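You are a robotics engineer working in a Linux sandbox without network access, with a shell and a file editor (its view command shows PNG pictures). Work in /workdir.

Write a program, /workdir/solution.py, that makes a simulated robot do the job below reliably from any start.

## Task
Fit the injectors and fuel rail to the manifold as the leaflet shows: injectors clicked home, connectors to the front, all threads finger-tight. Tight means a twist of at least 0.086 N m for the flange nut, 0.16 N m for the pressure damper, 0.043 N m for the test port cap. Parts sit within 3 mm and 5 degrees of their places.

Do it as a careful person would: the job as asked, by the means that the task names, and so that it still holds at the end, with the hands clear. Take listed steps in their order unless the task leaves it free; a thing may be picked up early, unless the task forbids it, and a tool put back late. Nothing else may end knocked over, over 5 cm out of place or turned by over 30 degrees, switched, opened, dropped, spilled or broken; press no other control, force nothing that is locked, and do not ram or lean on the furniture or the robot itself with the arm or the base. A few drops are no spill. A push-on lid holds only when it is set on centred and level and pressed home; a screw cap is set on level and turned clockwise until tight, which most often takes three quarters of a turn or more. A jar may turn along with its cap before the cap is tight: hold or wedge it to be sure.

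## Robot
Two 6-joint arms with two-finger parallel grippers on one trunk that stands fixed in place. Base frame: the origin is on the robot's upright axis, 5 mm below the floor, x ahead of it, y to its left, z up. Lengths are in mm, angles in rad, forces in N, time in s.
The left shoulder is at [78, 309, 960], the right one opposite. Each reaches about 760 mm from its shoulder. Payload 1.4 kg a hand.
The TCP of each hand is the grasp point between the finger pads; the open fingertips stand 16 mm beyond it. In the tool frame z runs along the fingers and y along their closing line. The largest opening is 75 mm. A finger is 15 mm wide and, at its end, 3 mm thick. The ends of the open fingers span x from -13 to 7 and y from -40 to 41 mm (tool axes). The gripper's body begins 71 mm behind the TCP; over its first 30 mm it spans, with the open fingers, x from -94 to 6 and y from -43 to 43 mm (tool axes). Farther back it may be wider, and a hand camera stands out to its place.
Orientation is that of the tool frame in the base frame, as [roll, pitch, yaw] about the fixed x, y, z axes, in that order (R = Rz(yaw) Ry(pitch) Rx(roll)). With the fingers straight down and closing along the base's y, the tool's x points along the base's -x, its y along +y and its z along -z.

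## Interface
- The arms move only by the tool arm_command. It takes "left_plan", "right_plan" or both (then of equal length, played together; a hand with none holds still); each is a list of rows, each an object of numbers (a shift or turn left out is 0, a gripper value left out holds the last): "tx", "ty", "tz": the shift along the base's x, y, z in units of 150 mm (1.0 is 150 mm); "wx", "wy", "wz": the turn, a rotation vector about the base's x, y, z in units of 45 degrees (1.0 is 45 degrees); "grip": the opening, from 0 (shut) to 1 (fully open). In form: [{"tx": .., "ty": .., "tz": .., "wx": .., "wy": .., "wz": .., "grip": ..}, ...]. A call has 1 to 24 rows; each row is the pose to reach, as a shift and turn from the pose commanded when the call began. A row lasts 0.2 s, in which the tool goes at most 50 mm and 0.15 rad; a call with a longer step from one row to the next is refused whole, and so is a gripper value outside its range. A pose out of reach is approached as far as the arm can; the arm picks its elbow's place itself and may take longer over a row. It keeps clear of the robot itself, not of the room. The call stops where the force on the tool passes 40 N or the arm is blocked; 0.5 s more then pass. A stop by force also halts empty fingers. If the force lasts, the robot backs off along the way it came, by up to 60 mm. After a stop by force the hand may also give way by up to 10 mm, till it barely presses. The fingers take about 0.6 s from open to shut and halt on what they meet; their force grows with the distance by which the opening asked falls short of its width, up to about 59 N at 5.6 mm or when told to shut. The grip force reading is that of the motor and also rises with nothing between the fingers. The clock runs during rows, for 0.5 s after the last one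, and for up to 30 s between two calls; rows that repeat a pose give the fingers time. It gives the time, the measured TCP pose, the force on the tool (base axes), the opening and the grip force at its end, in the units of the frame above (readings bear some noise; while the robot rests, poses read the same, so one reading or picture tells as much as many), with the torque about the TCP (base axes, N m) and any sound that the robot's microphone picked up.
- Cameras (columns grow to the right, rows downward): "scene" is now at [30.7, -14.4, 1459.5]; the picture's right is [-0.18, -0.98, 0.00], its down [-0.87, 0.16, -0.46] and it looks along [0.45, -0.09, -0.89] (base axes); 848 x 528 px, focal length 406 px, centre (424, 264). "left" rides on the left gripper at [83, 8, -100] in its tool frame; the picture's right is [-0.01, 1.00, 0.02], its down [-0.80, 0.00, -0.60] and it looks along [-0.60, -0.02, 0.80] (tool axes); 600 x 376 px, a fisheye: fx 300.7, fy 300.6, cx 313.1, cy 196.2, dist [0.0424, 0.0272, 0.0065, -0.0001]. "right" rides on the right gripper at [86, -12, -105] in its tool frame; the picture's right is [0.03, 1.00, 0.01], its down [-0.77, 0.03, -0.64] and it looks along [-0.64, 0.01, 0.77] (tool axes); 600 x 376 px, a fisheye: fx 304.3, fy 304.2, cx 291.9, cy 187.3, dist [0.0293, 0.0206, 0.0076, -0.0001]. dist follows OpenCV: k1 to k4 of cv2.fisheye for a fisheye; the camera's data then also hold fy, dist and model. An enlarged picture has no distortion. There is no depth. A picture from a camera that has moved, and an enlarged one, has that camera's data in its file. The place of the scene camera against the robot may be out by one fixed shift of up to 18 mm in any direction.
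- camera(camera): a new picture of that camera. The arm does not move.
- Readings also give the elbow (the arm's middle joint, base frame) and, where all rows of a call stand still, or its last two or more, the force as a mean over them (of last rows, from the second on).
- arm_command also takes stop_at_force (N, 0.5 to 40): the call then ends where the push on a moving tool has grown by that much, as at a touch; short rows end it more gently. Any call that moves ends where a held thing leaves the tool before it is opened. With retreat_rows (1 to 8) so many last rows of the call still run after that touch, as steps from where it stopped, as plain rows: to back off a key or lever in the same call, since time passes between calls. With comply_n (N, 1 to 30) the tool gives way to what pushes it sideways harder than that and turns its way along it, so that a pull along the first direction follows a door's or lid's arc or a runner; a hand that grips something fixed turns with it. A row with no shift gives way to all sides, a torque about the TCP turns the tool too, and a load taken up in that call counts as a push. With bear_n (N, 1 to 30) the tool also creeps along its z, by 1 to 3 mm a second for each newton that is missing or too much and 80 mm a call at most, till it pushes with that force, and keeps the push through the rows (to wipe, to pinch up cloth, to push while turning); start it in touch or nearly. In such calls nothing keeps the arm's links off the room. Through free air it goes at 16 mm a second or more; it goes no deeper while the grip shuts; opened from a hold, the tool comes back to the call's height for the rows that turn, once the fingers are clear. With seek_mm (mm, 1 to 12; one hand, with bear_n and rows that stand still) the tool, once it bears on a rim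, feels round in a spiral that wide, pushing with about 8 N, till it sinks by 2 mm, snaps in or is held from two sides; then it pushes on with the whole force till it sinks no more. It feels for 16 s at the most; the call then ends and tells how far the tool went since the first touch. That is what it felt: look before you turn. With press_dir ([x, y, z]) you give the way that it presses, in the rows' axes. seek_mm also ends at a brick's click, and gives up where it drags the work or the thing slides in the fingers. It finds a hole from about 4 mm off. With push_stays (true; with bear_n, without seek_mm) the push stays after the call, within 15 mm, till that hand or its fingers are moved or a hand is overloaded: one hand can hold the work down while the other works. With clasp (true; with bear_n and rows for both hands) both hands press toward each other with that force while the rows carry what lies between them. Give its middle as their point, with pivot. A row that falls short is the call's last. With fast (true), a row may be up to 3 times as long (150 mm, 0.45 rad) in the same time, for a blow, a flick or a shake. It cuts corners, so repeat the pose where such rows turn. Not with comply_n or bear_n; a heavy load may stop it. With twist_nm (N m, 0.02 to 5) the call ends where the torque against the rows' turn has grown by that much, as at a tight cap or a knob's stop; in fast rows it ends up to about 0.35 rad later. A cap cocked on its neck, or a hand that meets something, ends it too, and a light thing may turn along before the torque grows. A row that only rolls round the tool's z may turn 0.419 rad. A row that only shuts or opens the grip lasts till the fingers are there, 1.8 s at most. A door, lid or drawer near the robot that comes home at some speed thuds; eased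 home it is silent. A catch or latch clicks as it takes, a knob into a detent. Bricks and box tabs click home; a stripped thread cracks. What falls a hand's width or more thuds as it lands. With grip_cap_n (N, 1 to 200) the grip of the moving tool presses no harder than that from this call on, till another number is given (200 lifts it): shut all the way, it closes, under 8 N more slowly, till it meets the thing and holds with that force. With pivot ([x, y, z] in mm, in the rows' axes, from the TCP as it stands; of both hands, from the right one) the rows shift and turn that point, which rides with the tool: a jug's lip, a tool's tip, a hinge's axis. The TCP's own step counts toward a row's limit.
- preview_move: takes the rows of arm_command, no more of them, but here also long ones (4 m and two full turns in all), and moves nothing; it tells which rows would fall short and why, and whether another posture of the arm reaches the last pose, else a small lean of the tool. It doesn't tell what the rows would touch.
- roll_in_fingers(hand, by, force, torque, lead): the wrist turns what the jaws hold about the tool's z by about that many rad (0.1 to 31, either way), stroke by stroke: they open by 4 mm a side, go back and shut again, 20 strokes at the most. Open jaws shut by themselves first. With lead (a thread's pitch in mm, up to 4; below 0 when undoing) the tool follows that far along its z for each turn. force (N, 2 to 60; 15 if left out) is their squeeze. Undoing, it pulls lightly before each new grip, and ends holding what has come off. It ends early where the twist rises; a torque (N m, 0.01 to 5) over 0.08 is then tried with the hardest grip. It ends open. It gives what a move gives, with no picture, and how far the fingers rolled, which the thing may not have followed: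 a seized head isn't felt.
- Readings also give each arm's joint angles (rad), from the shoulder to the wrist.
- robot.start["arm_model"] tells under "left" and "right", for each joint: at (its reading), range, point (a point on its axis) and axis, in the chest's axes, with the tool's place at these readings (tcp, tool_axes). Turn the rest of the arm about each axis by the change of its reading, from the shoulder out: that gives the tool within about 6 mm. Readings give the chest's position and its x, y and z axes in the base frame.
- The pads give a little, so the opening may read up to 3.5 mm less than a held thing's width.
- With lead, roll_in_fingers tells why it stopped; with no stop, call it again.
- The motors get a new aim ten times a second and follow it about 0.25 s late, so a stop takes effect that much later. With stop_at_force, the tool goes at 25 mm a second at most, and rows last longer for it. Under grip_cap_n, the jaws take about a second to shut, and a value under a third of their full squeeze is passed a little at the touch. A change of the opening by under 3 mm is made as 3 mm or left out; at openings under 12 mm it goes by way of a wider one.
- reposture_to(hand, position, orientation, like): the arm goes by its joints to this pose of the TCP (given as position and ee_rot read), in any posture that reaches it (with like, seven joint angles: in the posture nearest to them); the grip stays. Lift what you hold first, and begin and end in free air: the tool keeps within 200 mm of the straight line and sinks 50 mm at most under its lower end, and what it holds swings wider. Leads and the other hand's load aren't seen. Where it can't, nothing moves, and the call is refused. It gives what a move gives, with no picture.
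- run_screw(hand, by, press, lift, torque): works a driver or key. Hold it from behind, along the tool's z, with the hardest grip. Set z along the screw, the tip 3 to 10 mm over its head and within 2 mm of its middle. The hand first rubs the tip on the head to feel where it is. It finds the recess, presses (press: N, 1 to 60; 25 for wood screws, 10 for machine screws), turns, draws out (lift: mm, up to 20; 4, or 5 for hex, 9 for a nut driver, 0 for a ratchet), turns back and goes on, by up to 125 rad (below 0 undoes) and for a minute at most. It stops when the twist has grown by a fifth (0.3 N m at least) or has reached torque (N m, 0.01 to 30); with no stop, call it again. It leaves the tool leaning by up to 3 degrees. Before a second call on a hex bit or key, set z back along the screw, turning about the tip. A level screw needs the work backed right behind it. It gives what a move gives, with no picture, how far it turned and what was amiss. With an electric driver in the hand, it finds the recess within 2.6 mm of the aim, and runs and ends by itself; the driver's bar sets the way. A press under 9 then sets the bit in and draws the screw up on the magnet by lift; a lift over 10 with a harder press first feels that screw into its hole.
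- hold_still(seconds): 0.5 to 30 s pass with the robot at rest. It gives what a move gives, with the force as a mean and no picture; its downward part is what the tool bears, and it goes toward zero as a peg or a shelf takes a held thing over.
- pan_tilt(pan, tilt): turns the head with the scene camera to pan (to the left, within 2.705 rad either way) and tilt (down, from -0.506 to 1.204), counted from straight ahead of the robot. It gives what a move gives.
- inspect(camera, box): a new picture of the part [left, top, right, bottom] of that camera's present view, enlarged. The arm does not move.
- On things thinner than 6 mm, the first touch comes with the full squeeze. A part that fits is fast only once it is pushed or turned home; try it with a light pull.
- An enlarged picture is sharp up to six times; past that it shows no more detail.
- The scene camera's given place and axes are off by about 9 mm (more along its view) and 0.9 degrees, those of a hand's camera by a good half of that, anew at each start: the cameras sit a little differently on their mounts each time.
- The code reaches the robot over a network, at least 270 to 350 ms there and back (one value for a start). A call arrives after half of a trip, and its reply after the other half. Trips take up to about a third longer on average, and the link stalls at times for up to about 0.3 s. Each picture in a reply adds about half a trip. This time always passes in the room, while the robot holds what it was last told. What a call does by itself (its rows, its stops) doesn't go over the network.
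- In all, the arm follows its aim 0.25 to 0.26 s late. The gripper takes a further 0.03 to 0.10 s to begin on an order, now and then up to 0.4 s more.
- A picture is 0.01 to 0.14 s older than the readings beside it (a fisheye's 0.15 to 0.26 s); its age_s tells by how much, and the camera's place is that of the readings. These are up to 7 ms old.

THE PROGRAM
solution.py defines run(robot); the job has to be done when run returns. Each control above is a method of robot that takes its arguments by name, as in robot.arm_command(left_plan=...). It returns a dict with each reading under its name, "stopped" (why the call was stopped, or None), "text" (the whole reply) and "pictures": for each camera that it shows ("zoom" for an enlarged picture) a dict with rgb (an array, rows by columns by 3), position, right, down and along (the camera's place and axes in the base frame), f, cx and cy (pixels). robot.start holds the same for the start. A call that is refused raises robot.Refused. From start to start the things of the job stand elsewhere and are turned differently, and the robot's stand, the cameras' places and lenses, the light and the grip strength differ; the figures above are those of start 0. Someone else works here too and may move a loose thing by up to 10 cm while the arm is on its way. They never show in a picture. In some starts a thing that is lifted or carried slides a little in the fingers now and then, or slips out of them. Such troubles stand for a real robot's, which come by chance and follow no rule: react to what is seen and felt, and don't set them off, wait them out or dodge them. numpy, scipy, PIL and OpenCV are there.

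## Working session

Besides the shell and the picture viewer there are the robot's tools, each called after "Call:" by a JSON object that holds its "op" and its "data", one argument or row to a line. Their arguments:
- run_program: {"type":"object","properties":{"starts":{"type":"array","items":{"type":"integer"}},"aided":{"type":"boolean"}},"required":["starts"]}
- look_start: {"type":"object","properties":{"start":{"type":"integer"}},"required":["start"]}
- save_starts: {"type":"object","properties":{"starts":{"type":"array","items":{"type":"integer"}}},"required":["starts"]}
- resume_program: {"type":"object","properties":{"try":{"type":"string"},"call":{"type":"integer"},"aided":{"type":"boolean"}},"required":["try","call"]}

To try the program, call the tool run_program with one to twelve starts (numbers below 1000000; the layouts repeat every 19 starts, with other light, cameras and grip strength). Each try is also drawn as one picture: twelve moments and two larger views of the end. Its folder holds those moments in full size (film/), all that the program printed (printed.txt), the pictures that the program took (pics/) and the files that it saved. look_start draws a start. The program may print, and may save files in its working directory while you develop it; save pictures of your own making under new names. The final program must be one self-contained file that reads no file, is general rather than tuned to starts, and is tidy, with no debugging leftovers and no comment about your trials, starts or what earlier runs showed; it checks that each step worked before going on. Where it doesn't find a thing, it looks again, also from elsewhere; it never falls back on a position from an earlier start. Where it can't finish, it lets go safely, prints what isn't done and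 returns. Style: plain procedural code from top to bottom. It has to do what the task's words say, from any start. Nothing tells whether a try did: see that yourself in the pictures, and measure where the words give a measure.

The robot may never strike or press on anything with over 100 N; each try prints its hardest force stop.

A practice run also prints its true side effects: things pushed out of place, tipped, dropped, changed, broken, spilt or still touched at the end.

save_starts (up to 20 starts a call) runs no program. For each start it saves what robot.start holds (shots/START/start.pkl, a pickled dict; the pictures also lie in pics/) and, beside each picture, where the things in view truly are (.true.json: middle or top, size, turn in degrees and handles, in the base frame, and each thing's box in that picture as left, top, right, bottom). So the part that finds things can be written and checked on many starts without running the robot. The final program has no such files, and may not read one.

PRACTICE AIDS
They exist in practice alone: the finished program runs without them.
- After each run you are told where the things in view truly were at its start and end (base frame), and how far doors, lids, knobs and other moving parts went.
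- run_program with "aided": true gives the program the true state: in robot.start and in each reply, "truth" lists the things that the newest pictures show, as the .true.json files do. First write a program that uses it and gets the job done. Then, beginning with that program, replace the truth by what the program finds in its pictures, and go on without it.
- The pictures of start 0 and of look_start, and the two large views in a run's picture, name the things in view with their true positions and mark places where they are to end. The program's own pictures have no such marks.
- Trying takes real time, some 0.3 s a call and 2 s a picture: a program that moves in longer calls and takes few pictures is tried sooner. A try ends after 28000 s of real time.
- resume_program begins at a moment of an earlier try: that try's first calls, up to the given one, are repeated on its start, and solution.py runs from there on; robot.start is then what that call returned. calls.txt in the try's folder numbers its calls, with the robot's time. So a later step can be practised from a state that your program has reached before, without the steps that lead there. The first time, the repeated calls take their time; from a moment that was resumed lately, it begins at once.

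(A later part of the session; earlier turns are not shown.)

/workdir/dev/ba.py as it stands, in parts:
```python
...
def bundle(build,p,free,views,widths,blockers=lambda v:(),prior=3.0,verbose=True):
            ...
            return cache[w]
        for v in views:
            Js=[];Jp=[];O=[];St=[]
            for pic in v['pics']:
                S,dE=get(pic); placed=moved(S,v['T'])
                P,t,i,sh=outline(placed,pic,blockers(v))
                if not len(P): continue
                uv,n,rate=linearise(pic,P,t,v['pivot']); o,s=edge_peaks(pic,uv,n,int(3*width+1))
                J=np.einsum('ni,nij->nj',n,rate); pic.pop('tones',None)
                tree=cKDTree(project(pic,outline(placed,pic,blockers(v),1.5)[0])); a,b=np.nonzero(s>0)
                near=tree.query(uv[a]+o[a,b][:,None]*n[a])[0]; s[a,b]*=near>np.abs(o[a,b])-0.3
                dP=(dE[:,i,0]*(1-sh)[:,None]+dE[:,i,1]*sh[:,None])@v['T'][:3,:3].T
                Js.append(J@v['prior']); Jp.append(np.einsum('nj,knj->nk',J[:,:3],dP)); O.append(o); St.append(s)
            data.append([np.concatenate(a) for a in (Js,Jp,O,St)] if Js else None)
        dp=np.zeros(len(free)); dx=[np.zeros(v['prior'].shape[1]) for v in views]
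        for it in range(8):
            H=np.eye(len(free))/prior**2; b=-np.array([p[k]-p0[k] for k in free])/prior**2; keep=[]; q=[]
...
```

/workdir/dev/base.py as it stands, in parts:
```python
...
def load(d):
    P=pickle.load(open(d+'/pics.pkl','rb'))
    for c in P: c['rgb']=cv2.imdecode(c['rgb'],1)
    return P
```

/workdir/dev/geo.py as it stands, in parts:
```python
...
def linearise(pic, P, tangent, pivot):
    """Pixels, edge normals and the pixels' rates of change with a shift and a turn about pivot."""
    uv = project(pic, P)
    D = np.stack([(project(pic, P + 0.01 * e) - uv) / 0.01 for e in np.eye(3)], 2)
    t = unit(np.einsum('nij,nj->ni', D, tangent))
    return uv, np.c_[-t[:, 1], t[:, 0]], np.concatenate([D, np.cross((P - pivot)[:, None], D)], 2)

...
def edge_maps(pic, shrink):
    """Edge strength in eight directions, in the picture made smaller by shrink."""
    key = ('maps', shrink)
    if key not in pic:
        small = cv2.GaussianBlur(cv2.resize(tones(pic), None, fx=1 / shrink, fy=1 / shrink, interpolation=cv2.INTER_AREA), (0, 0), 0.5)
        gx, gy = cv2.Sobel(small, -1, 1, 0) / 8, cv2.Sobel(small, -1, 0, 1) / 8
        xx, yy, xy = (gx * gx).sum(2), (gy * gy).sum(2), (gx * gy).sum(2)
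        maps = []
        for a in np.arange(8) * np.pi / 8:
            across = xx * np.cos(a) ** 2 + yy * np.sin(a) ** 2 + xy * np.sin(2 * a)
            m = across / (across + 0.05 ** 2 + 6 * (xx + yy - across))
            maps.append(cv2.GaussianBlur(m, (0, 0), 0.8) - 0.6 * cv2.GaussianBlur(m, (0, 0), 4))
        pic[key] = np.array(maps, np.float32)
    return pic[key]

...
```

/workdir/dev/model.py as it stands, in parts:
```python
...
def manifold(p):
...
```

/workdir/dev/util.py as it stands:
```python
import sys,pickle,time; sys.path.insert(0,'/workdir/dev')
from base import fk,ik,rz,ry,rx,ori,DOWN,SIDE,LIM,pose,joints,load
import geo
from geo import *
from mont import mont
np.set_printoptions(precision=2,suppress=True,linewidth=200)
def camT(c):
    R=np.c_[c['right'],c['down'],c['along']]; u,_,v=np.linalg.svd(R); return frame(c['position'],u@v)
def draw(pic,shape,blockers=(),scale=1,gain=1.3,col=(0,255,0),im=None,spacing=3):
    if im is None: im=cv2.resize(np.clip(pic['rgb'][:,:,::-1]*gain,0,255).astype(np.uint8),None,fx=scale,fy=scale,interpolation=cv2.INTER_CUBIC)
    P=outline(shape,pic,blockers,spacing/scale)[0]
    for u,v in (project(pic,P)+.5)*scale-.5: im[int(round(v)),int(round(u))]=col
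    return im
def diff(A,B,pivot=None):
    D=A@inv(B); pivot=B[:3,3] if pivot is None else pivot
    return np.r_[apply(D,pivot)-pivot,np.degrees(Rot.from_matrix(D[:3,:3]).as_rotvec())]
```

```bash
mkdir -p /workdir/src && cd /workdir/src && cat > 10_head.py <<'E'
"""Fits the seals, injectors, spacers, fuel rail, nuts, cap and damper to the manifold.

Lengths are in mm. Places are given in the bench frame: its origin is on the bench under the middle
of the row of bosses, x points to the back of the manifold, y to the left and z up.
"""
from types import SimpleNamespace

import cv2
import numpy as np
from numpy.linalg import inv, norm
from scipy.spatial import ConvexHull
from scipy.spatial.transform import Rotation

DEG = np.pi / 180
UP = np.array([0, 0, 1.0])
SIDE = {'left': 1, 'right': -1}
W = SimpleNamespace()  # all that the program knows of the robot and the bench


class Trouble(Exception):
    """A step that did not work."""


# ---------------------------------------------------------------- frames

def unit(v):
    v = np.asarray(v, float)
    return v / (norm(v, axis=-1, keepdims=True) + 1e-12)


def rx(a):
    return np.array([[1, 0, 0], [0, np.cos(a), -np.sin(a)], [0, np.sin(a), np.cos(a)]])


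def ry(a):
    return np.array([[np.cos(a), 0, np.sin(a)], [0, 1, 0], [-np.sin(a), 0, np.cos(a)]])


def rz(a):
    return np.array([[np.cos(a), -np.sin(a), 0], [np.sin(a), np.cos(a), 0], [0, 0, 1]])


def frame(p=(0, 0, 0), R=np.eye(3)):
    T = np.eye(4)
    T[:3, :3], T[:3, 3] = R, p
    return T


def apply(T, P):
    return np.asarray(P, float) @ T[:3, :3].T + T[:3, 3]


def twist(x, pivot=np.zeros(3)):
    """The motion that shifts pivot by x[:3] and turns about it by x[3:]."""
    R = Rotation.from_rotvec(x[3:]).as_matrix()
    return frame(pivot + np.asarray(x[:3]) - R @ pivot, R)


def untwist(T, pivot=np.zeros(3)):
    return np.r_[apply(T, pivot) - pivot, Rotation.from_matrix(T[:3, :3]).as_rotvec()]


def gap(A, B):
    """Shift and turn that take frame A to frame B."""
    return untwist(B @ inv(A), A[:3, 3])


def raised(T, height):
    return frame(UP * height) @ T


def wrap(angle, period=2 * np.pi):
    return (angle + period / 2) % period - period / 2


def heading(v):
    return np.arctan2(v[1], v[0])


E
cat > 20_shapes.py <<'E'
# ---------------------------------------------------------------- shapes: edges to be seen, and convex solids that hide them

def hull(points):
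    points = np.reshape(points, (-1, 3))
    planes = ConvexHull(points, qhull_options='QJ').equations
    planes = planes[np.unique(np.round(planes[:, :3], 2) + 0.0, axis=0, return_index=True)[1]]
    middle = (points.min(0) + points.max(0)) / 2
    return planes, middle, norm(points - middle, axis=1).max()


def loft(rings, seen=True):
    """The shape through a stack of rings. An edge is its two ends and the normals of its two faces."""
    rings = np.array(rings, float)
    r = np.concatenate([rings[:1] * 0 + rings[0].mean(0), rings, rings[:1] * 0 + rings[-1].mean(0)])
    after = np.roll(r, -1, 1)
    face = unit(np.cross(after[1:] - r[:-1], r[1:] - after[:-1]))
    around = np.stack([r[1:-1], after[1:-1], face[:-1], face[1:]], 2)
    along = np.stack([r[1:-2], r[2:-1], np.roll(face, 1, 1)[1:-1], face[1:-1]], 2)
    edges = np.concatenate([around.reshape(-1, 4, 3), along.reshape(-1, 4, 3)])
    few = rings[:, ::max(1, rings.shape[1] // 12)]
    solids = [hull(few[k:k + 2]) for k in range(len(rings) - 1) if norm(rings[k + 1].mean(0) - rings[k].mean(0)) > 1.2]
    return {'edges': edges if seen else edges[:0], 'solids': solids}


def lathe(profile, x=0, y=0, n=36, turn=0):
    """An upright round or n-sided shape, from pairs of radius and height."""
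    a = turn + np.arange(n) * 2 * np.pi / n
    return loft([np.c_[x + r * np.cos(a), y + r * np.sin(a), z + 0 * a] for r, z in profile])


def slab(x0, x1, y0, y1, levels, corner=0.0, seen=True):
    """A box with round corners, from pairs of inset and height."""
    centres = [(x1 - corner, y1 - corner), (x0 + corner, y1 - corner), (x0 + corner, y0 + corner), (x1 - corner, y0 + corner)]
    steps = np.linspace(0, 1, 6) if corner else [0.5]
    rings = []
    for inset, z in levels:
        r = corner - inset if corner else -inset * 2 ** 0.5
        rings.append([(x + r * np.cos((k + s) * np.pi / 2), y + r * np.sin((k + s) * np.pi / 2), z)
                      for k, (x, y) in enumerate(centres) for s in steps])
    return loft(rings, seen)


def join(*shapes):
    return {'edges': np.concatenate([s['edges'] for s in shapes]), 'solids': sum([s['solids'] for s in shapes], [])}


def moved(shape, T):
    edges = shape['edges'] @ T[:3, :3].T
    edges[:, :2] += T[:3, 3]
    back = inv(T)
    return {'edges': edges, 'solids': [(planes @ back, apply(T, middle), size) for planes, middle, size in shape['solids']]}


BOSSES = [132, 44, -44, -132]
BOSS_TOP = 51.1
STUDS = [(38, 88), (38, -88)]
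POST_TOP, STUD_TOP = 103.4, 142.8
RACK_HOLES = [(x, 245) for x in (-51, -5, 41, 87)]
RAIL_STAND = (-106.2, -10, 5)


def manifold_shape():
    parts = [slab(-30.3, 109, -195.1, 195.1, [(0, 0), (0, 6.8), (0.5, 7.3)], 8.3),
             slab(-18, 58, -172, 172, [(0, 7.3), (0, 16.5), (1.6, 18.1)], 14.2),
             slab(92, 102.2, -161.3, 161.3, [(0, 23.5), (0, 69.7), (3, 72.8)]),
             slab(-71.3, 108.7, 226.7, 263.2, [(0, 0), (0.2, 23.5)], 5.3),
             slab(-126.5, -85.5, -92.9, 74.1, [(0, 0), (0, 1.8)])]
    a = np.arange(12) * np.pi / 6
    for y in BOSSES:
        parts.append(lathe([(15, 18.1), (15, 50.7), (14.6, BOSS_TOP), (12.2, BOSS_TOP), (11.1, 50.2)], 0, y))
        r = 30 - 18 * np.cos(a)
        runner = [np.c_[57 - r * np.cos(t), y + 18 * np.sin(a), 18 + r * np.sin(t)] for t in np.linspace(0, np.pi / 2, 4)]
        parts.append(loft(runner + [runner[-1] + [35, 0, 0]], seen=False))
    for x, y, z in [(x, y, 7.3) for x in (-18.1, 97.4) for y in (-183, 183)] + [(-2.2, y, 18.1) for y in (-88, 0, 88)]:
        parts += [lathe([(7.4, z), (7.4, z + 1.3)], x, y, 24), lathe([(6.1, z + 1.3), (6.1, z + 5.2), (5.4, z + 6)], x, y, 6, np.pi / 2)]
    for x, y in STUDS:
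        parts += [lathe([(14, 18.1), (10.6, 28.4), (9.9, POST_TOP)], x, y), lathe([(3.9, POST_TOP), (3.9, 141.8), (2.8, STUD_TOP)], x, y, 24)]
    return join(*parts)


def rail_shape():
    """Its origin is in the middle of the row of cups, at their lower rims."""
    def section(y, a, b, c):
        return [(x, y, 24.5 + z) for x, z in [(a, b - c), (a, c - b), (a - c, -b), (c - a, -b), (-a, c - b), (-a, b - c), (c - a, b), (a - c, b)]]
    parts = [loft([section(-158.1, 8, 7, 1.5), section(-155.1, 11, 10, 3), section(155.1, 11, 10, 3), section(158.1, 8, 7, 1.5)])]
    parts += [lathe([(10.9, 0), (10.9, 12.8)], 0, y) for y in BOSSES]
    a = np.linspace(-1.43, 1.43, 13)
    for x, y in STUDS:
        tab = [(11, y - 13.9)] + list(zip(x + 12 * np.cos(a), y + 12 * np.sin(a))) + [(11, y + 13.9)]
        hole = lathe([(4.6, 33.2), (4.6, 33.7)], x, y, 24)
        parts += [loft([[(*p, z) for p in tab] for z in (28.9, 33.7)]), {'edges': hole['edges'][24:48], 'solids': []}]
    parts += [lathe([(9.55, 34.5), (9.55, 37.9)], 0, -136), lathe([(6.85, 37.9), (6.85, 45), (5.5, 46.3)], 0, -136),
              lathe([(6.4, 34.5), (6.4, 37.1)], 0, 130, 6), lathe([(3.9, 37.1), (3.9, 44.6), (2.9, 45.5)], 0, 130, 24)]
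    inlet = join(lathe([(8, 158.1), (8, 164.4)], n=6), lathe([(4, 164.4), (4, 188.4)], n=24))
    return join(*parts, moved(inlet, frame((0, 0, 24.5), rx(-np.pi / 2))))


def injector_shape():
    """Its origin is the tip of the nozzle, and its connector points along x."""
    body = lathe([(3.9, 0), (4.9, 1.5), (4.9, 18.5), (10.4, 18.5), (10.4, 31.7), (10.6, 31.7), (10.6, 50.7), (9, 52.2), (6.25, 52.2),
                  (6.25, 64.6), (7, 64.6), (7, 67.3), (6.25, 67.3), (6.25, 70.7), (5.1, 72.4), (3, 72.4), (2.9, 72.2)])
    plug = join(slab(8, 17.5, -7.9, 7.9, [(0, -4.1), (0, 4.1)]), slab(17.5, 27.6, -7.3, 7.3, [(0, -4.85), (0, 4.85)]))
    return join(body, moved(plug, frame((0, 0, 35.9), ry(-0.484))))


def finger_shape(opening):
    """Both fingers, in the tool's frame."""
    sections = [(-55, 3.2, 24.2, -80), (-30, 1.8, 13.9, -45.5), (-12.4, 0.7, 6.6, -29.7), (4, 0, 3.8, -16.2), (16, 0, 1.7, -4.7)]
    return join(*[loft([[(x, s * (opening / 2 + y), z) for x, y in [(7, inner), (7, outer), (back, (inner + outer) / 2), (back, inner)][::s]]
                        for z, inner, outer, back in sections]) for s in (-1, 1)])


MANIFOLD = manifold_shape()
PALM = hull([[x, y, z] for x in (9, -94) for y in (-80, 80) for z in (-53, -110)])
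SHAPES = {
    'seal': lathe([(10.45, 0), (10.95, 0.5), (10.95, 11.25), (10.25, 11.95), (6.1, 11.95), (5.2, 11.05)]),
    'spacer': lathe([(9, 0), (9.4, 0.4), (9.4, 24.4), (8.7, 25.1), (5.5, 25.1), (4.5, 24.1)]),
    'cap': lathe([(7.35, 0), (7.35, 15), (6.65, 15.75)]),
    'nut': join(lathe([(8.7, 0), (8.7, 2.2)]), lathe([(7.5, 2.2), (7.5, 9.85), (6.7, 10.65)], n=6), lathe([(4.7, 10.55), (4.7, 10.65)], n=24)),
    'damper': join(lathe([(11.9, 0), (11.9, 13.2)], n=6),
                   lathe([(18, 13.2), (18, 19.8), (19.6, 19.8), (19.6, 23.3), (17.6, 23.8), (17.6, 33.3), (14.1, 37.4)])),
    'injector': injector_shape(),
    'rail': rail_shape()}
SIZES = {'seal': (11, 12), 'spacer': (9.4, 25.1), 'cap': (7.4, 15.8), 'nut': (8.7, 10.7), 'damper': (19.6, 37.4),
         'injector': (10.6, 72.4), 'rail': (11, 46.3)}  # radius and height


E
cat > 30_fit.py <<'E'
# ---------------------------------------------------------------- fitting shapes to pictures

def project(pic, P):
    x, y, z = apply(inv(pic['T']), np.atleast_2d(P)).T
    if 'dist' in pic:
        r = np.hypot(x, y) + 1e-9
        t = np.arctan2(r, z)
        s = t * (1 + sum(k * t ** (2 * i + 2) for i, k in enumerate(pic['dist']))) / r
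    else:
        s = 1 / np.maximum(z, 1e-3)
    return np.c_[pic['cx'] + pic['f'] * s * x, pic['cy'] + pic.get('fy', pic['f']) * s * y]


def rays(pic, uv):
    x, y = ((np.atleast_2d(uv) - [pic['cx'], pic['cy']]) / [pic['f'], pic.get('fy', pic['f'])]).T
    z = np.ones_like(x)
    if 'dist' in pic:
        t = r = np.hypot(x, y) + 1e-9
        for _ in range(10):
            t = r / (1 + sum(k * t ** (2 * i + 2) for i, k in enumerate(pic['dist'])))
        z = r / np.tan(t)
    return unit(np.c_[x, y, z]) @ pic['T'][:3, :3].T


def inside(pic, uv, margin=4):
    return np.all((uv > margin) & (uv < np.array(pic['rgb'].shape[1::-1]) - 1 - margin), axis=1)


def hidden(P, eye, solids):
    """Which points have a solid between them and the eye."""
    length = norm(eye - P, axis=1)
    way = (eye - P) / length[:, None]
    out = np.zeros(len(P), bool)
    for planes, middle, size in solids:
        to = middle - P
        along = (to * way).sum(1)
        i = np.flatnonzero(~out & ((to ** 2).sum(1) - along ** 2 < size ** 2) & (along > -size))
        if len(i):
            height = P[i] @ planes[:, :3].T + planes[:, 3] + 0.25
            rate = way[i] @ planes[:, :3].T
            t = -height / np.where(abs(rate) < 1e-9, 1e-9, rate)
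            enter = np.maximum(np.where(rate <= -1e-9, t, -1e9).max(1), 0.8)
            out[i] = enter < np.minimum(np.where(rate > -1e-9, t, 1e9).min(1), length[i])
    return out


def outline(shape, pic, blockers=(), spacing=4.0):
    """Points and tangents on those edges of a shape that the picture shows, a few pixels apart."""
    a, b, n1, n2 = shape['edges'].transpose(1, 0, 2)
    eye = pic['T'][:3, 3]
    view = unit(eye - (a + b) / 2)
    f1, f2 = (n1 * view).sum(1), (n2 * view).sum(1)
    i = np.flatnonzero((f1 * f2 < 0) | (((n1 * n2).sum(1) < 0.87) & (np.maximum(f1, f2) > 0)))
    pixels = norm(unit(a[i] - eye) - unit(b[i] - eye), axis=1) * pic['f']
    ends = np.cumsum(pixels)
    marks = np.arange(spacing / 2, ends[-1] if len(i) else 0, spacing)
    k = np.searchsorted(ends, marks)
    share, i = 1 - (ends[k] - marks) / pixels[k], i[k]
    P = a[i] + share[:, None] * (b[i] - a[i])
    keep = np.flatnonzero(inside(pic, project(pic, P)) & ((P - eye) @ pic['T'][:3, 2] > 5))
    keep = keep[~hidden(P[keep], eye, shape['solids'] + list(blockers))]
    return P[keep], unit(b - a)[i[keep]]


def tones(pic):
    if 'tones' not in pic:
        pic['tones'] = cv2.GaussianBlur(np.log(pic['rgb'].astype(np.float32) + 20), (0, 0), 0.8)
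    return pic['tones']


def lookup(image, uv):
    uv = uv.astype(np.float32)
    return cv2.remap(image, uv[..., 0], uv[..., 1], cv2.INTER_LINEAR, borderMode=cv2.BORDER_REPLICATE)


def linearise(pic, P, tangent, pivot):
    """Pixels, edge normals, and the pixels' rates of change with a shift and a turn about pivot."""
    uv = project(pic, P)
    D = np.stack([(project(pic, P + 0.01 * e) - uv) / 0.01 for e in np.eye(3)], 2)
    t = unit(np.einsum('nij,nj->ni', D, tangent))
    return uv, np.c_[-t[:, 1], t[:, 0]], np.concatenate([D, np.cross((P - pivot)[:, None], D)], 2)


def edge_peaks(pic, uv, normal, reach):
    """Offsets and strengths of the picture's edges across each edge point of a shape."""
    d = np.arange(-reach - 2, reach + 3)
    side = np.c_[normal[:, 1], -normal[:, 0]]
    strips = [lookup(tones(pic), uv[:, None] + d[:, None] * normal[:, None] + s * side[:, None]) for s in (-1.5, 0, 1.5)]
    mean = sum(strips) / 3
    across = norm(mean[:, 2:] - mean[:, :-2], axis=2) / 2
    along = norm(strips[2] - strips[0], axis=2)[:, 2:-2] / 3
    low, mid, high = across[:, :-2], across[:, 1:-1], across[:, 2:]
    peak = (mid > low) & (mid >= high)
    offset = d[2:-2] + peak * (high - low) / (2 * np.maximum(2 * mid - low - high, 1e-6))
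    return offset, peak * mid ** 2 / (mid ** 2 + 0.04 ** 2 + 6 * along ** 2)


def refine(shape, T, pics, prior, pivot, blockers=(), x=np.zeros(6)):
    """Fits the pose T of a shape to the edges in pictures. prior is the root of the covariance of its shift and turn about pivot."""
    for width in (3, 2, 1.3, 0.9):
        placed = moved(shape, twist(prior @ x, pivot) @ T)
        found = []
        for pic in pics:
            P, tangent = outline(placed, pic, blockers)
            if len(P):
                uv, normal, rate = linearise(pic, P, tangent, pivot + (prior @ x)[:3])
                found.append((np.einsum('ni,nij->nj', normal, rate) @ prior, *edge_peaks(pic, uv, normal, int(3 * width + 1))))
        if not found:
            return SimpleNamespace(T=T, quality=0.0, count=0, x=0 * x, spread=prior @ prior.T)
        J, offset, strength = map(np.concatenate, zip(*found))
        step = 0 * x
        for _ in range(8):
            near = strength * np.exp(-0.5 * ((offset - (J @ step)[:, None]) / width) ** 2)
            weight = 1 / (near.sum(1) + 0.25) / (3 * width) ** 2
            normal = J.T @ (J * (weight * near.sum(1))[:, None]) + np.eye(6)
            step = np.linalg.solve(normal, J.T @ (weight * (near * offset).sum(1)) - x)
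        x = x + step
    return SimpleNamespace(T=twist(prior @ x, pivot) @ T, quality=near.max(1).mean(), count=len(near), x=x, spread=prior @ inv(normal) @ prior.T)


def edge_maps(pic, shrink):
    """Edge strength in eight directions, in the picture made smaller by shrink."""
    key = ('maps', shrink)
    if key not in pic:
        small = cv2.GaussianBlur(cv2.resize(tones(pic), None, fx=1 / shrink, fy=1 / shrink, interpolation=cv2.INTER_AREA), (0, 0), 0.5)
        gx, gy = cv2.Sobel(small, -1, 1, 0) / 8, cv2.Sobel(small, -1, 0, 1) / 8
        xx, yy, xy = (gx * gx).sum(2), (gy * gy).sum(2), (gx * gy).sum(2)
        maps = []
        for a in np.arange(8) * np.pi / 8:
            across = xx * np.cos(a) ** 2 + yy * np.sin(a) ** 2 + xy * np.sin(2 * a)
            m = (across / (across + 0.05 ** 2 + 6 * (xx + yy - across))).astype(np.float32)
            maps.append(cv2.GaussianBlur(m, (0, 0), 0.8) - 0.6 * cv2.GaussianBlur(m, (0, 0), 4))
        pic[key] = np.array(maps)
    return pic[key]


def search(shape, T, pics, prior, pivot, blockers=(), tries=3):
    """As refine, from a rough guess: samples poses, narrows them down from coarse to fine and refines the best few."""
    random = np.random.default_rng(0)
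    placed, views = moved(shape, T), []
    for pic in pics:
        P, tangent = outline(placed, pic, blockers)
        if len(P) > 5:
            few = random.permutation(len(P))[:300]
            uv, normal, rate = linearise(pic, P[few], tangent[few], pivot)
            views.append((pic, uv, np.round(heading(normal.T) * 8 / np.pi).astype(int) % 8, rate @ prior))
    if not views:
        return refine(shape, T, pics, prior, pivot, blockers)
    rates = np.concatenate([view[3].reshape(-1, 6) for view in views])
    power, axes = np.linalg.eigh(2 * rates.T @ rates / len(rates))
    pixels = np.sqrt(np.maximum(power, 1e-9))
    X = random.normal(size=(3000, 6))
    for shrink in [s for s in (8, 4, 4, 2, 2, 1, 1) if s <= max(1, pixels.max() / 3)]:
        score = -0.004 * (X ** 2).sum(1)
        for pic, uv, turn, rate in views:
            maps = edge_maps(pic, shrink)
            at = (((uv + 0.5).astype(np.float32) + (X @ rate.reshape(-1, 6).T).astype(np.float32).reshape(len(X), -1, 2)) / shrink).astype(int)
            score += maps[turn, np.clip(at[..., 1], 0, maps.shape[1] - 1), np.clip(at[..., 0], 0, maps.shape[2] - 1)].mean(1) / len(views)
        X, kept = X[np.argsort(-score)[:400]], []
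        while len(X) and len(kept) < 25:
            kept.append(X[0])
            X = X[norm((X - X[0]) @ axes * pixels, axis=1) > 1.2 * shrink]
        kept = np.array(kept)
        scatter = (random.normal(size=(1500, 6)) * np.minimum(0.7 * shrink / pixels, 0.5)) @ axes.T
        X = np.r_[kept, kept[(random.random(1500) ** 2 * len(kept)).astype(int)] + scatter]
    starts = [kept[0]]
    for x in kept:
        if len(starts) < tries and norm((np.array(starts) - x) @ axes * pixels, axis=1).min() > 4:
            starts.append(x)
    return max([refine(shape, T, pics, prior, pivot, blockers, x) for x in starts], key=lambda fit: fit.quality)


def loose(mm, degrees, R=np.eye(3)):
    """A prior of so many mm and degrees along and about the axes R."""
    return np.kron(np.eye(2), R) @ np.diag(np.r_[np.ones(3) * mm, np.ones(3) * degrees * DEG])


E
cat > 40_arm.py <<'E'
# ---------------------------------------------------------------- the arms and their calibration

JOINT_RANGE = np.array([[-2.583, 3.019], [-1.536, 2.059], [0.035, 3.054], [-1.536, 1.536], [0.035, 3.107], [-2.059, 2.059]])
MID_JOINTS = np.array([0, 0.7, 1.2, 1.2, 1.57, 0])
FOREARM = np.hypot(60, 245)

# The state that the pictures teach: the bench's pose in the base frame, the scene camera's mount, and for each arm its joints'
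# offsets, slopes and sag, a drift of the tool that is forgotten as the arm moves on, and its camera's mount.
BLOCK = {'left': slice(10, 40), 'right': slice(40, 70)}
DRIFT = np.r_[0.6, 0.6, 0.6, 0.13 * DEG, 0.13 * DEG, 0.13 * DEG]
ARM_MEAN = np.r_[np.zeros(12), np.array([0, 0.7, 1.5, 2.5, 2.5, 0]) * DEG / 1000, np.zeros(12)]
ARM_SPREAD = np.r_[np.array([1, 1, 1, 2.5, 2, 2]) * DEG, np.ones(6) * 0.45 * DEG, np.array([0, 0.7, 1, 2, 2, 2]) * DEG / 1000,
                   DRIFT, 5, 5, 9, np.ones(3) * 0.4 * DEG]
STATE_SPREAD = np.r_[40, 40, 25, 5 * DEG, 7, 7, 12, np.ones(3) * 0.7 * DEG, ARM_SPREAD, ARM_SPREAD]


def shoulder(hand):
    return np.array([60, 300 * SIDE[hand], 960.0])


def forward(hand, q):
    """The tool's frame in the base frame, and the lever of the hand's weight about each joint."""
    s = SIDE[hand]
    links = [(rz(-s * q[0]), (0, 0, -s), (20, 0, 0)), (ry(q[1]), (0, 1, 0), (0, 0, 264)), (ry(q[2]), (0, 1, 0), (-60, 0, 245)),
             (ry(q[3]), (0, 1, 0), (0, 0, 73.6)), (rx(s * (np.pi / 2 - q[4])), (-s, 0, 0), (0, 0, 0)), (rz(-s * q[5]), (0, 0, -s), (44, 0, 166.7))]
    p, R, points, axes = shoulder(hand), np.eye(3), [], []
    for turn, axis, link in links:
        points.append(p)
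        axes.append(R @ axis)
        R = R @ turn
        p = p + R @ link
    return frame(p, R), -np.cross(axes, p + R @ [-30, 0, -80] - points)[:, 2]


def inverse(hand, T):
    """The joint angles for a tool frame in the base frame, or None."""
    s = SIDE[hand]
    wrist = T[:3, 3] - T[:3, :3] @ [44, 0, 166.7] - shoulder(hand)
    R = rz(-heading(wrist)) @ T[:3, :3]
    pitch = np.arctan2(R[0, 2], R[2, 2]) % (2 * np.pi)
    out, up = np.hypot(wrist[0], wrist[1]) - 20 - 73.6 * np.sin(pitch), wrist[2] - 73.6 * np.cos(pitch)
    bend = (out ** 2 + up ** 2 - 264 ** 2 - FOREARM ** 2) / (2 * 264 * FOREARM)
    if abs(bend) > 1:
        return None
    lift = np.arctan2(out, up) - np.arctan2(FOREARM * np.sqrt(1 - bend ** 2), 264 + FOREARM * bend)
    elbow = np.arccos(bend) + np.arctan2(60, 245)
    return np.array([-s * heading(wrist), lift, elbow, pitch - lift - elbow, np.pi / 2 + s * np.arcsin(np.clip(R[1, 2], -1, 1)),
                     -s * np.arctan2(R[1, 0], R[1, 1])])


def joints(hand):
    return np.delete(np.array(W.reading[hand + '_joint angles'], float), 2)


def read_pose(hand):
    return frame(W.reading[hand + '_position'], Rotation.from_euler('xyz', W.reading[hand + '_ee_rot']).as_matrix())


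def opening(hand):
    return W.reading[hand + '_gripper_width']


def bench(x=None):
    x = W.x if x is None else x
    return frame(x[:3], rz(x[3]))


def joint_errors(hand, q, x):
    offset, slope, sag = x[BLOCK[hand]].reshape(5, 6)[:3]
    return offset + slope * (q - MID_JOINTS) + sag * forward(hand, q)[1]


def tool(hand, x=None, q=None):
    """Where the tool truly is."""
    x, q = W.x if x is None else x, joints(hand) if q is None else q
    return inv(bench(x)) @ forward(hand, q + joint_errors(hand, q, x))[0] @ twist(x[BLOCK[hand]][18:24])


def joints_for(hand, T):
    """The joint readings at which the tool is truly at T, or None."""
    q = inverse(hand, bench() @ T @ twist(-W.x[BLOCK[hand]][18:24]))
    return None if q is None else q - joint_errors(hand, q - W.x[BLOCK[hand]][:6], W.x)


def mount(hand, x=None):
    return W.mounts[hand] @ twist((W.x if x is None else x)[BLOCK[hand]][24:])


def eye(camera, x=None):
    x = W.x if x is None else x
    return inv(bench(x)) @ W.head @ twist(x[4:10]) if camera == 'scene' else tool(camera, x) @ mount(camera, x)


def stated_pose(pic):
    return frame(pic['position'], Rotation.from_matrix(np.c_[pic['right'], pic['down'], pic['along']]).as_matrix())


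def command(name, **arguments):
    """Calls the robot, keeps its readings and forgets as much of each tool's drift as its move calls for."""
    before = {hand: joints(hand) for hand in SIDE}
    W.reading = getattr(W.robot, name)(**arguments)
    for hand in SIDE:
        kept = np.exp(-norm(joints(hand) - before[hand]) / 0.8)
        drift = np.arange(70)[BLOCK[hand]][18:24]
        W.x[drift] *= kept
        W.P[drift] *= kept
        W.P[:, drift] *= kept
        W.P[drift, drift] += (1 - kept ** 2) * DRIFT ** 2
    return W.reading


def snap(camera, point=None, span=0):
    """A picture, enlarged to span mm around point if one is given."""
    if point is None:
        pic = W.robot.camera(camera=camera)['pictures'][camera]
    else:
        lens, T = W.lenses[camera], eye(camera)
        size = np.array(lens['rgb'].shape[1::-1])
        half = np.clip(lens['f'] * span / norm(point - T[:3, 3]), 60, size[1]) / 2 * np.array([size[0] / size[1] if camera == 'scene' else 1, 1])
        middle = np.clip(project({**lens, 'T': T}, point)[0], half, size - half)
        pic = W.robot.inspect(camera=camera, box=[int(v) for v in np.r_[middle - half, middle + half]])['pictures']['zoom']
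    return {**pic, 'T': eye(camera)}


def learn(where, shape, pics, pivot, blockers, least=0.3):
    """Updates the state from pictures of a shape; where(x) is the camera's pose in the shape's frame under the state x."""
    seen_from = where(W.x)
    steps = np.diag(STATE_SPREAD * 1e-4 + 1e-12)
    J = np.array([untwist(seen_from @ inv(where(W.x + step)), pivot) / step.sum() for step in steps]).T
    S = J @ W.P @ J.T + loose(0.05, 0.01) ** 2
    fit = search(shape, np.eye(4), [{**pic, 'T': seen_from} for pic in pics], np.linalg.cholesky(S), pivot, blockers)
    good = fit.quality > least and fit.count > 60 and norm(fit.x) < 7
    DEBUG('learn', fit, pivot, good)
    if good:
        gain = W.P @ J.T @ inv(S)
        for _ in range(3):
            W.x = W.x + gain @ untwist(fit.T @ where(W.x) @ inv(seen_from), pivot)
        W.P = W.P - gain @ (S - fit.spread) @ gain.T
    return good


def own_hand(hand, T=None):
    """The solids of a hand, which hide things from its camera."""
    return moved({**finger_shape(opening(hand)), 'solids': finger_shape(opening(hand) - 2)['solids'] + finger_shape(opening(hand) + 3)['solids'] + [PALM]},
                 tool(hand) if T is None else T)['solids']


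E
```

```text
(no output)
```

```bash
cd /workdir && python - <<'E'
import sys,json; sys.path.insert(0,'dev')
from model import *
c=json.load(open('runs/007_start3/pics/000_scene.json')); c['T']=camT(c)
for z in (893,850,745):
  for uv in [(150,350),(640,408),(400,378),(60,528),(740,528),(415,520),(200,420),(660,490),(100,320),(720,355)]:
    d=rays(c,uv)[0]; print(z,uv,(c['T'][:3,3]+d*(z-c['T'][2,3])/d[2]).round(),end='; ')
  print()
L=pickle.load(open('runs/005_start3/log.pkl','rb'))
r=L[0][2]; print({k:v for k,v in r.items() if k!='truth'})
E
```

```text
893 (150, 350) [152. 459. 893.]; 893 (640, 408) [ 153. -295.  893.]; 893 (400, 378) [155.  60. 893.]; 893 (60, 528) [-79. 461. 893.]; 893 (740, 528) [  21. -396.  893.]; 893 (415, 520) [-19.  15. 893.]; 893 (200, 420) [ 63. 338. 893.]; 893 (660, 490) [  52. -303.  893.]; 893 (100, 320) [190. 565. 893.]; 893 (720, 355) [ 248. -433.  893.]; 
850 (150, 350) [161. 493. 850.]; 850 (640, 408) [ 162. -318.  850.]; 850 (400, 378) [164.  64. 850.]; 850 (60, 528) [-88. 495. 850.]; 850 (740, 528) [  20. -427.  850.]; 850 (415, 520) [-23.  15. 850.]; 850 (200, 420) [ 65. 363. 850.]; 850 (660, 490) [  53. -327.  850.]; 850 (100, 320) [202. 607. 850.]; 850 (720, 355) [ 265. -467.  850.]; 
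745 (150, 350) [182. 576. 745.]; 745 (640, 408) [ 184. -374.  745.]; 745 (400, 378) [186.  74. 745.]; 745 (60, 528) [-109.  579.  745.]; 745 (740, 528) [  18. -501.  745.]; 745 (415, 520) [-33.  16. 745.]; 745 (200, 420) [ 70. 423. 745.]; 745 (660, 490) [  56. -385.  745.]; 745 (100, 320) [230. 710. 745.]; 745 (720, 355) [ 304. -548.  745.]; 
{'stopped': None, 'text': "time: 0.9\nleft_position: [249.8, 479.2, 1019.7]\nleft_ee_rot: [3.135, 0.003, -3.138]\nleft_ft_force: [-1.5, -2.3, -1.9]\nleft_ft_torque: [0.0, 0.02, 0.02]\nleft_gripper_width: 74.9\nleft_grip_force: 0.0\nleft_joint angles: [-0.653, 0.089, 0.0, 1.573, 1.473, 1.573, -0.651]\nleft_elbow: [94.8, 327.2, 1222.9]\nright_position: [305.6, -135.8, 1016.1]\nright_ee_rot: [3.135, 0.004, -3.14]\nright_ft_force: [-0.3, 0.0, -0.4]\nright_ft_torque: [0.0, 0.02, 0.0]\nright_gripper_width: 74.9\nright_grip_force: 0.0\nright_joint angles: [0.515, 0.239, 0.0, 1.414, 1.484, 1.567, 0.511]\nright_elbow: [131.9, -258.9, 1217.0]\nleft joints allow a turn about the tool's z of: [1.396, -2.967]\nchest position: [0.0, 0.1, 960.0]\nchest axes: [[1.0, 0.0, 0.0], [0.0, 1.0, 0.0], [0.0, 0.0, 1.0]]\nhead pan, tilt: [0.117, 1.052]", 'time': 0.9, 'left_position': [249.8, 479.2, 1019.7], 'left_ee_rot': [3.135, 0.003, -3.138], 'left_ft_force': [-1.5, -2.3, -1.9], 'left_ft_torque': [0.0, 0.02, 0.02], 'left_gripper_width': 74.9, 'left_grip_force': 0.0, 'left_joint angles': [-0.653, 0.089, 0.0, 1.573, 1.473, 1.573, -0.651], 'left_elbow': [94.8, 327.2, 1222.9], 'right_position': [305.6, -135.8, 1016.1], 'right_ee_rot': [3.135, 0.004, -3.14], 'right_ft_force': [-0.3, 0.0, -0.4], 'right_ft_torque': [0.0, 0.02, 0.0], 'right_gripper_width': 74.9, 'right_grip_force': 0.0, 'right_joint angles': [0.515, 0.239, 0.0, 1.414, 1.484, 1.567, 0.511], 'right_elbow':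 [131.9, -258.9, 1217.0], "left joints allow a turn about the tool's z of": [1.396, -2.967], 'chest position': [0.0, 0.1, 960.0], 'chest axes': [[1.0, 0.0, 0.0], [0.0, 1.0, 0.0], [0.0, 0.0, 1.0]], 'head pan, tilt': [0.117, 1.052]}
```

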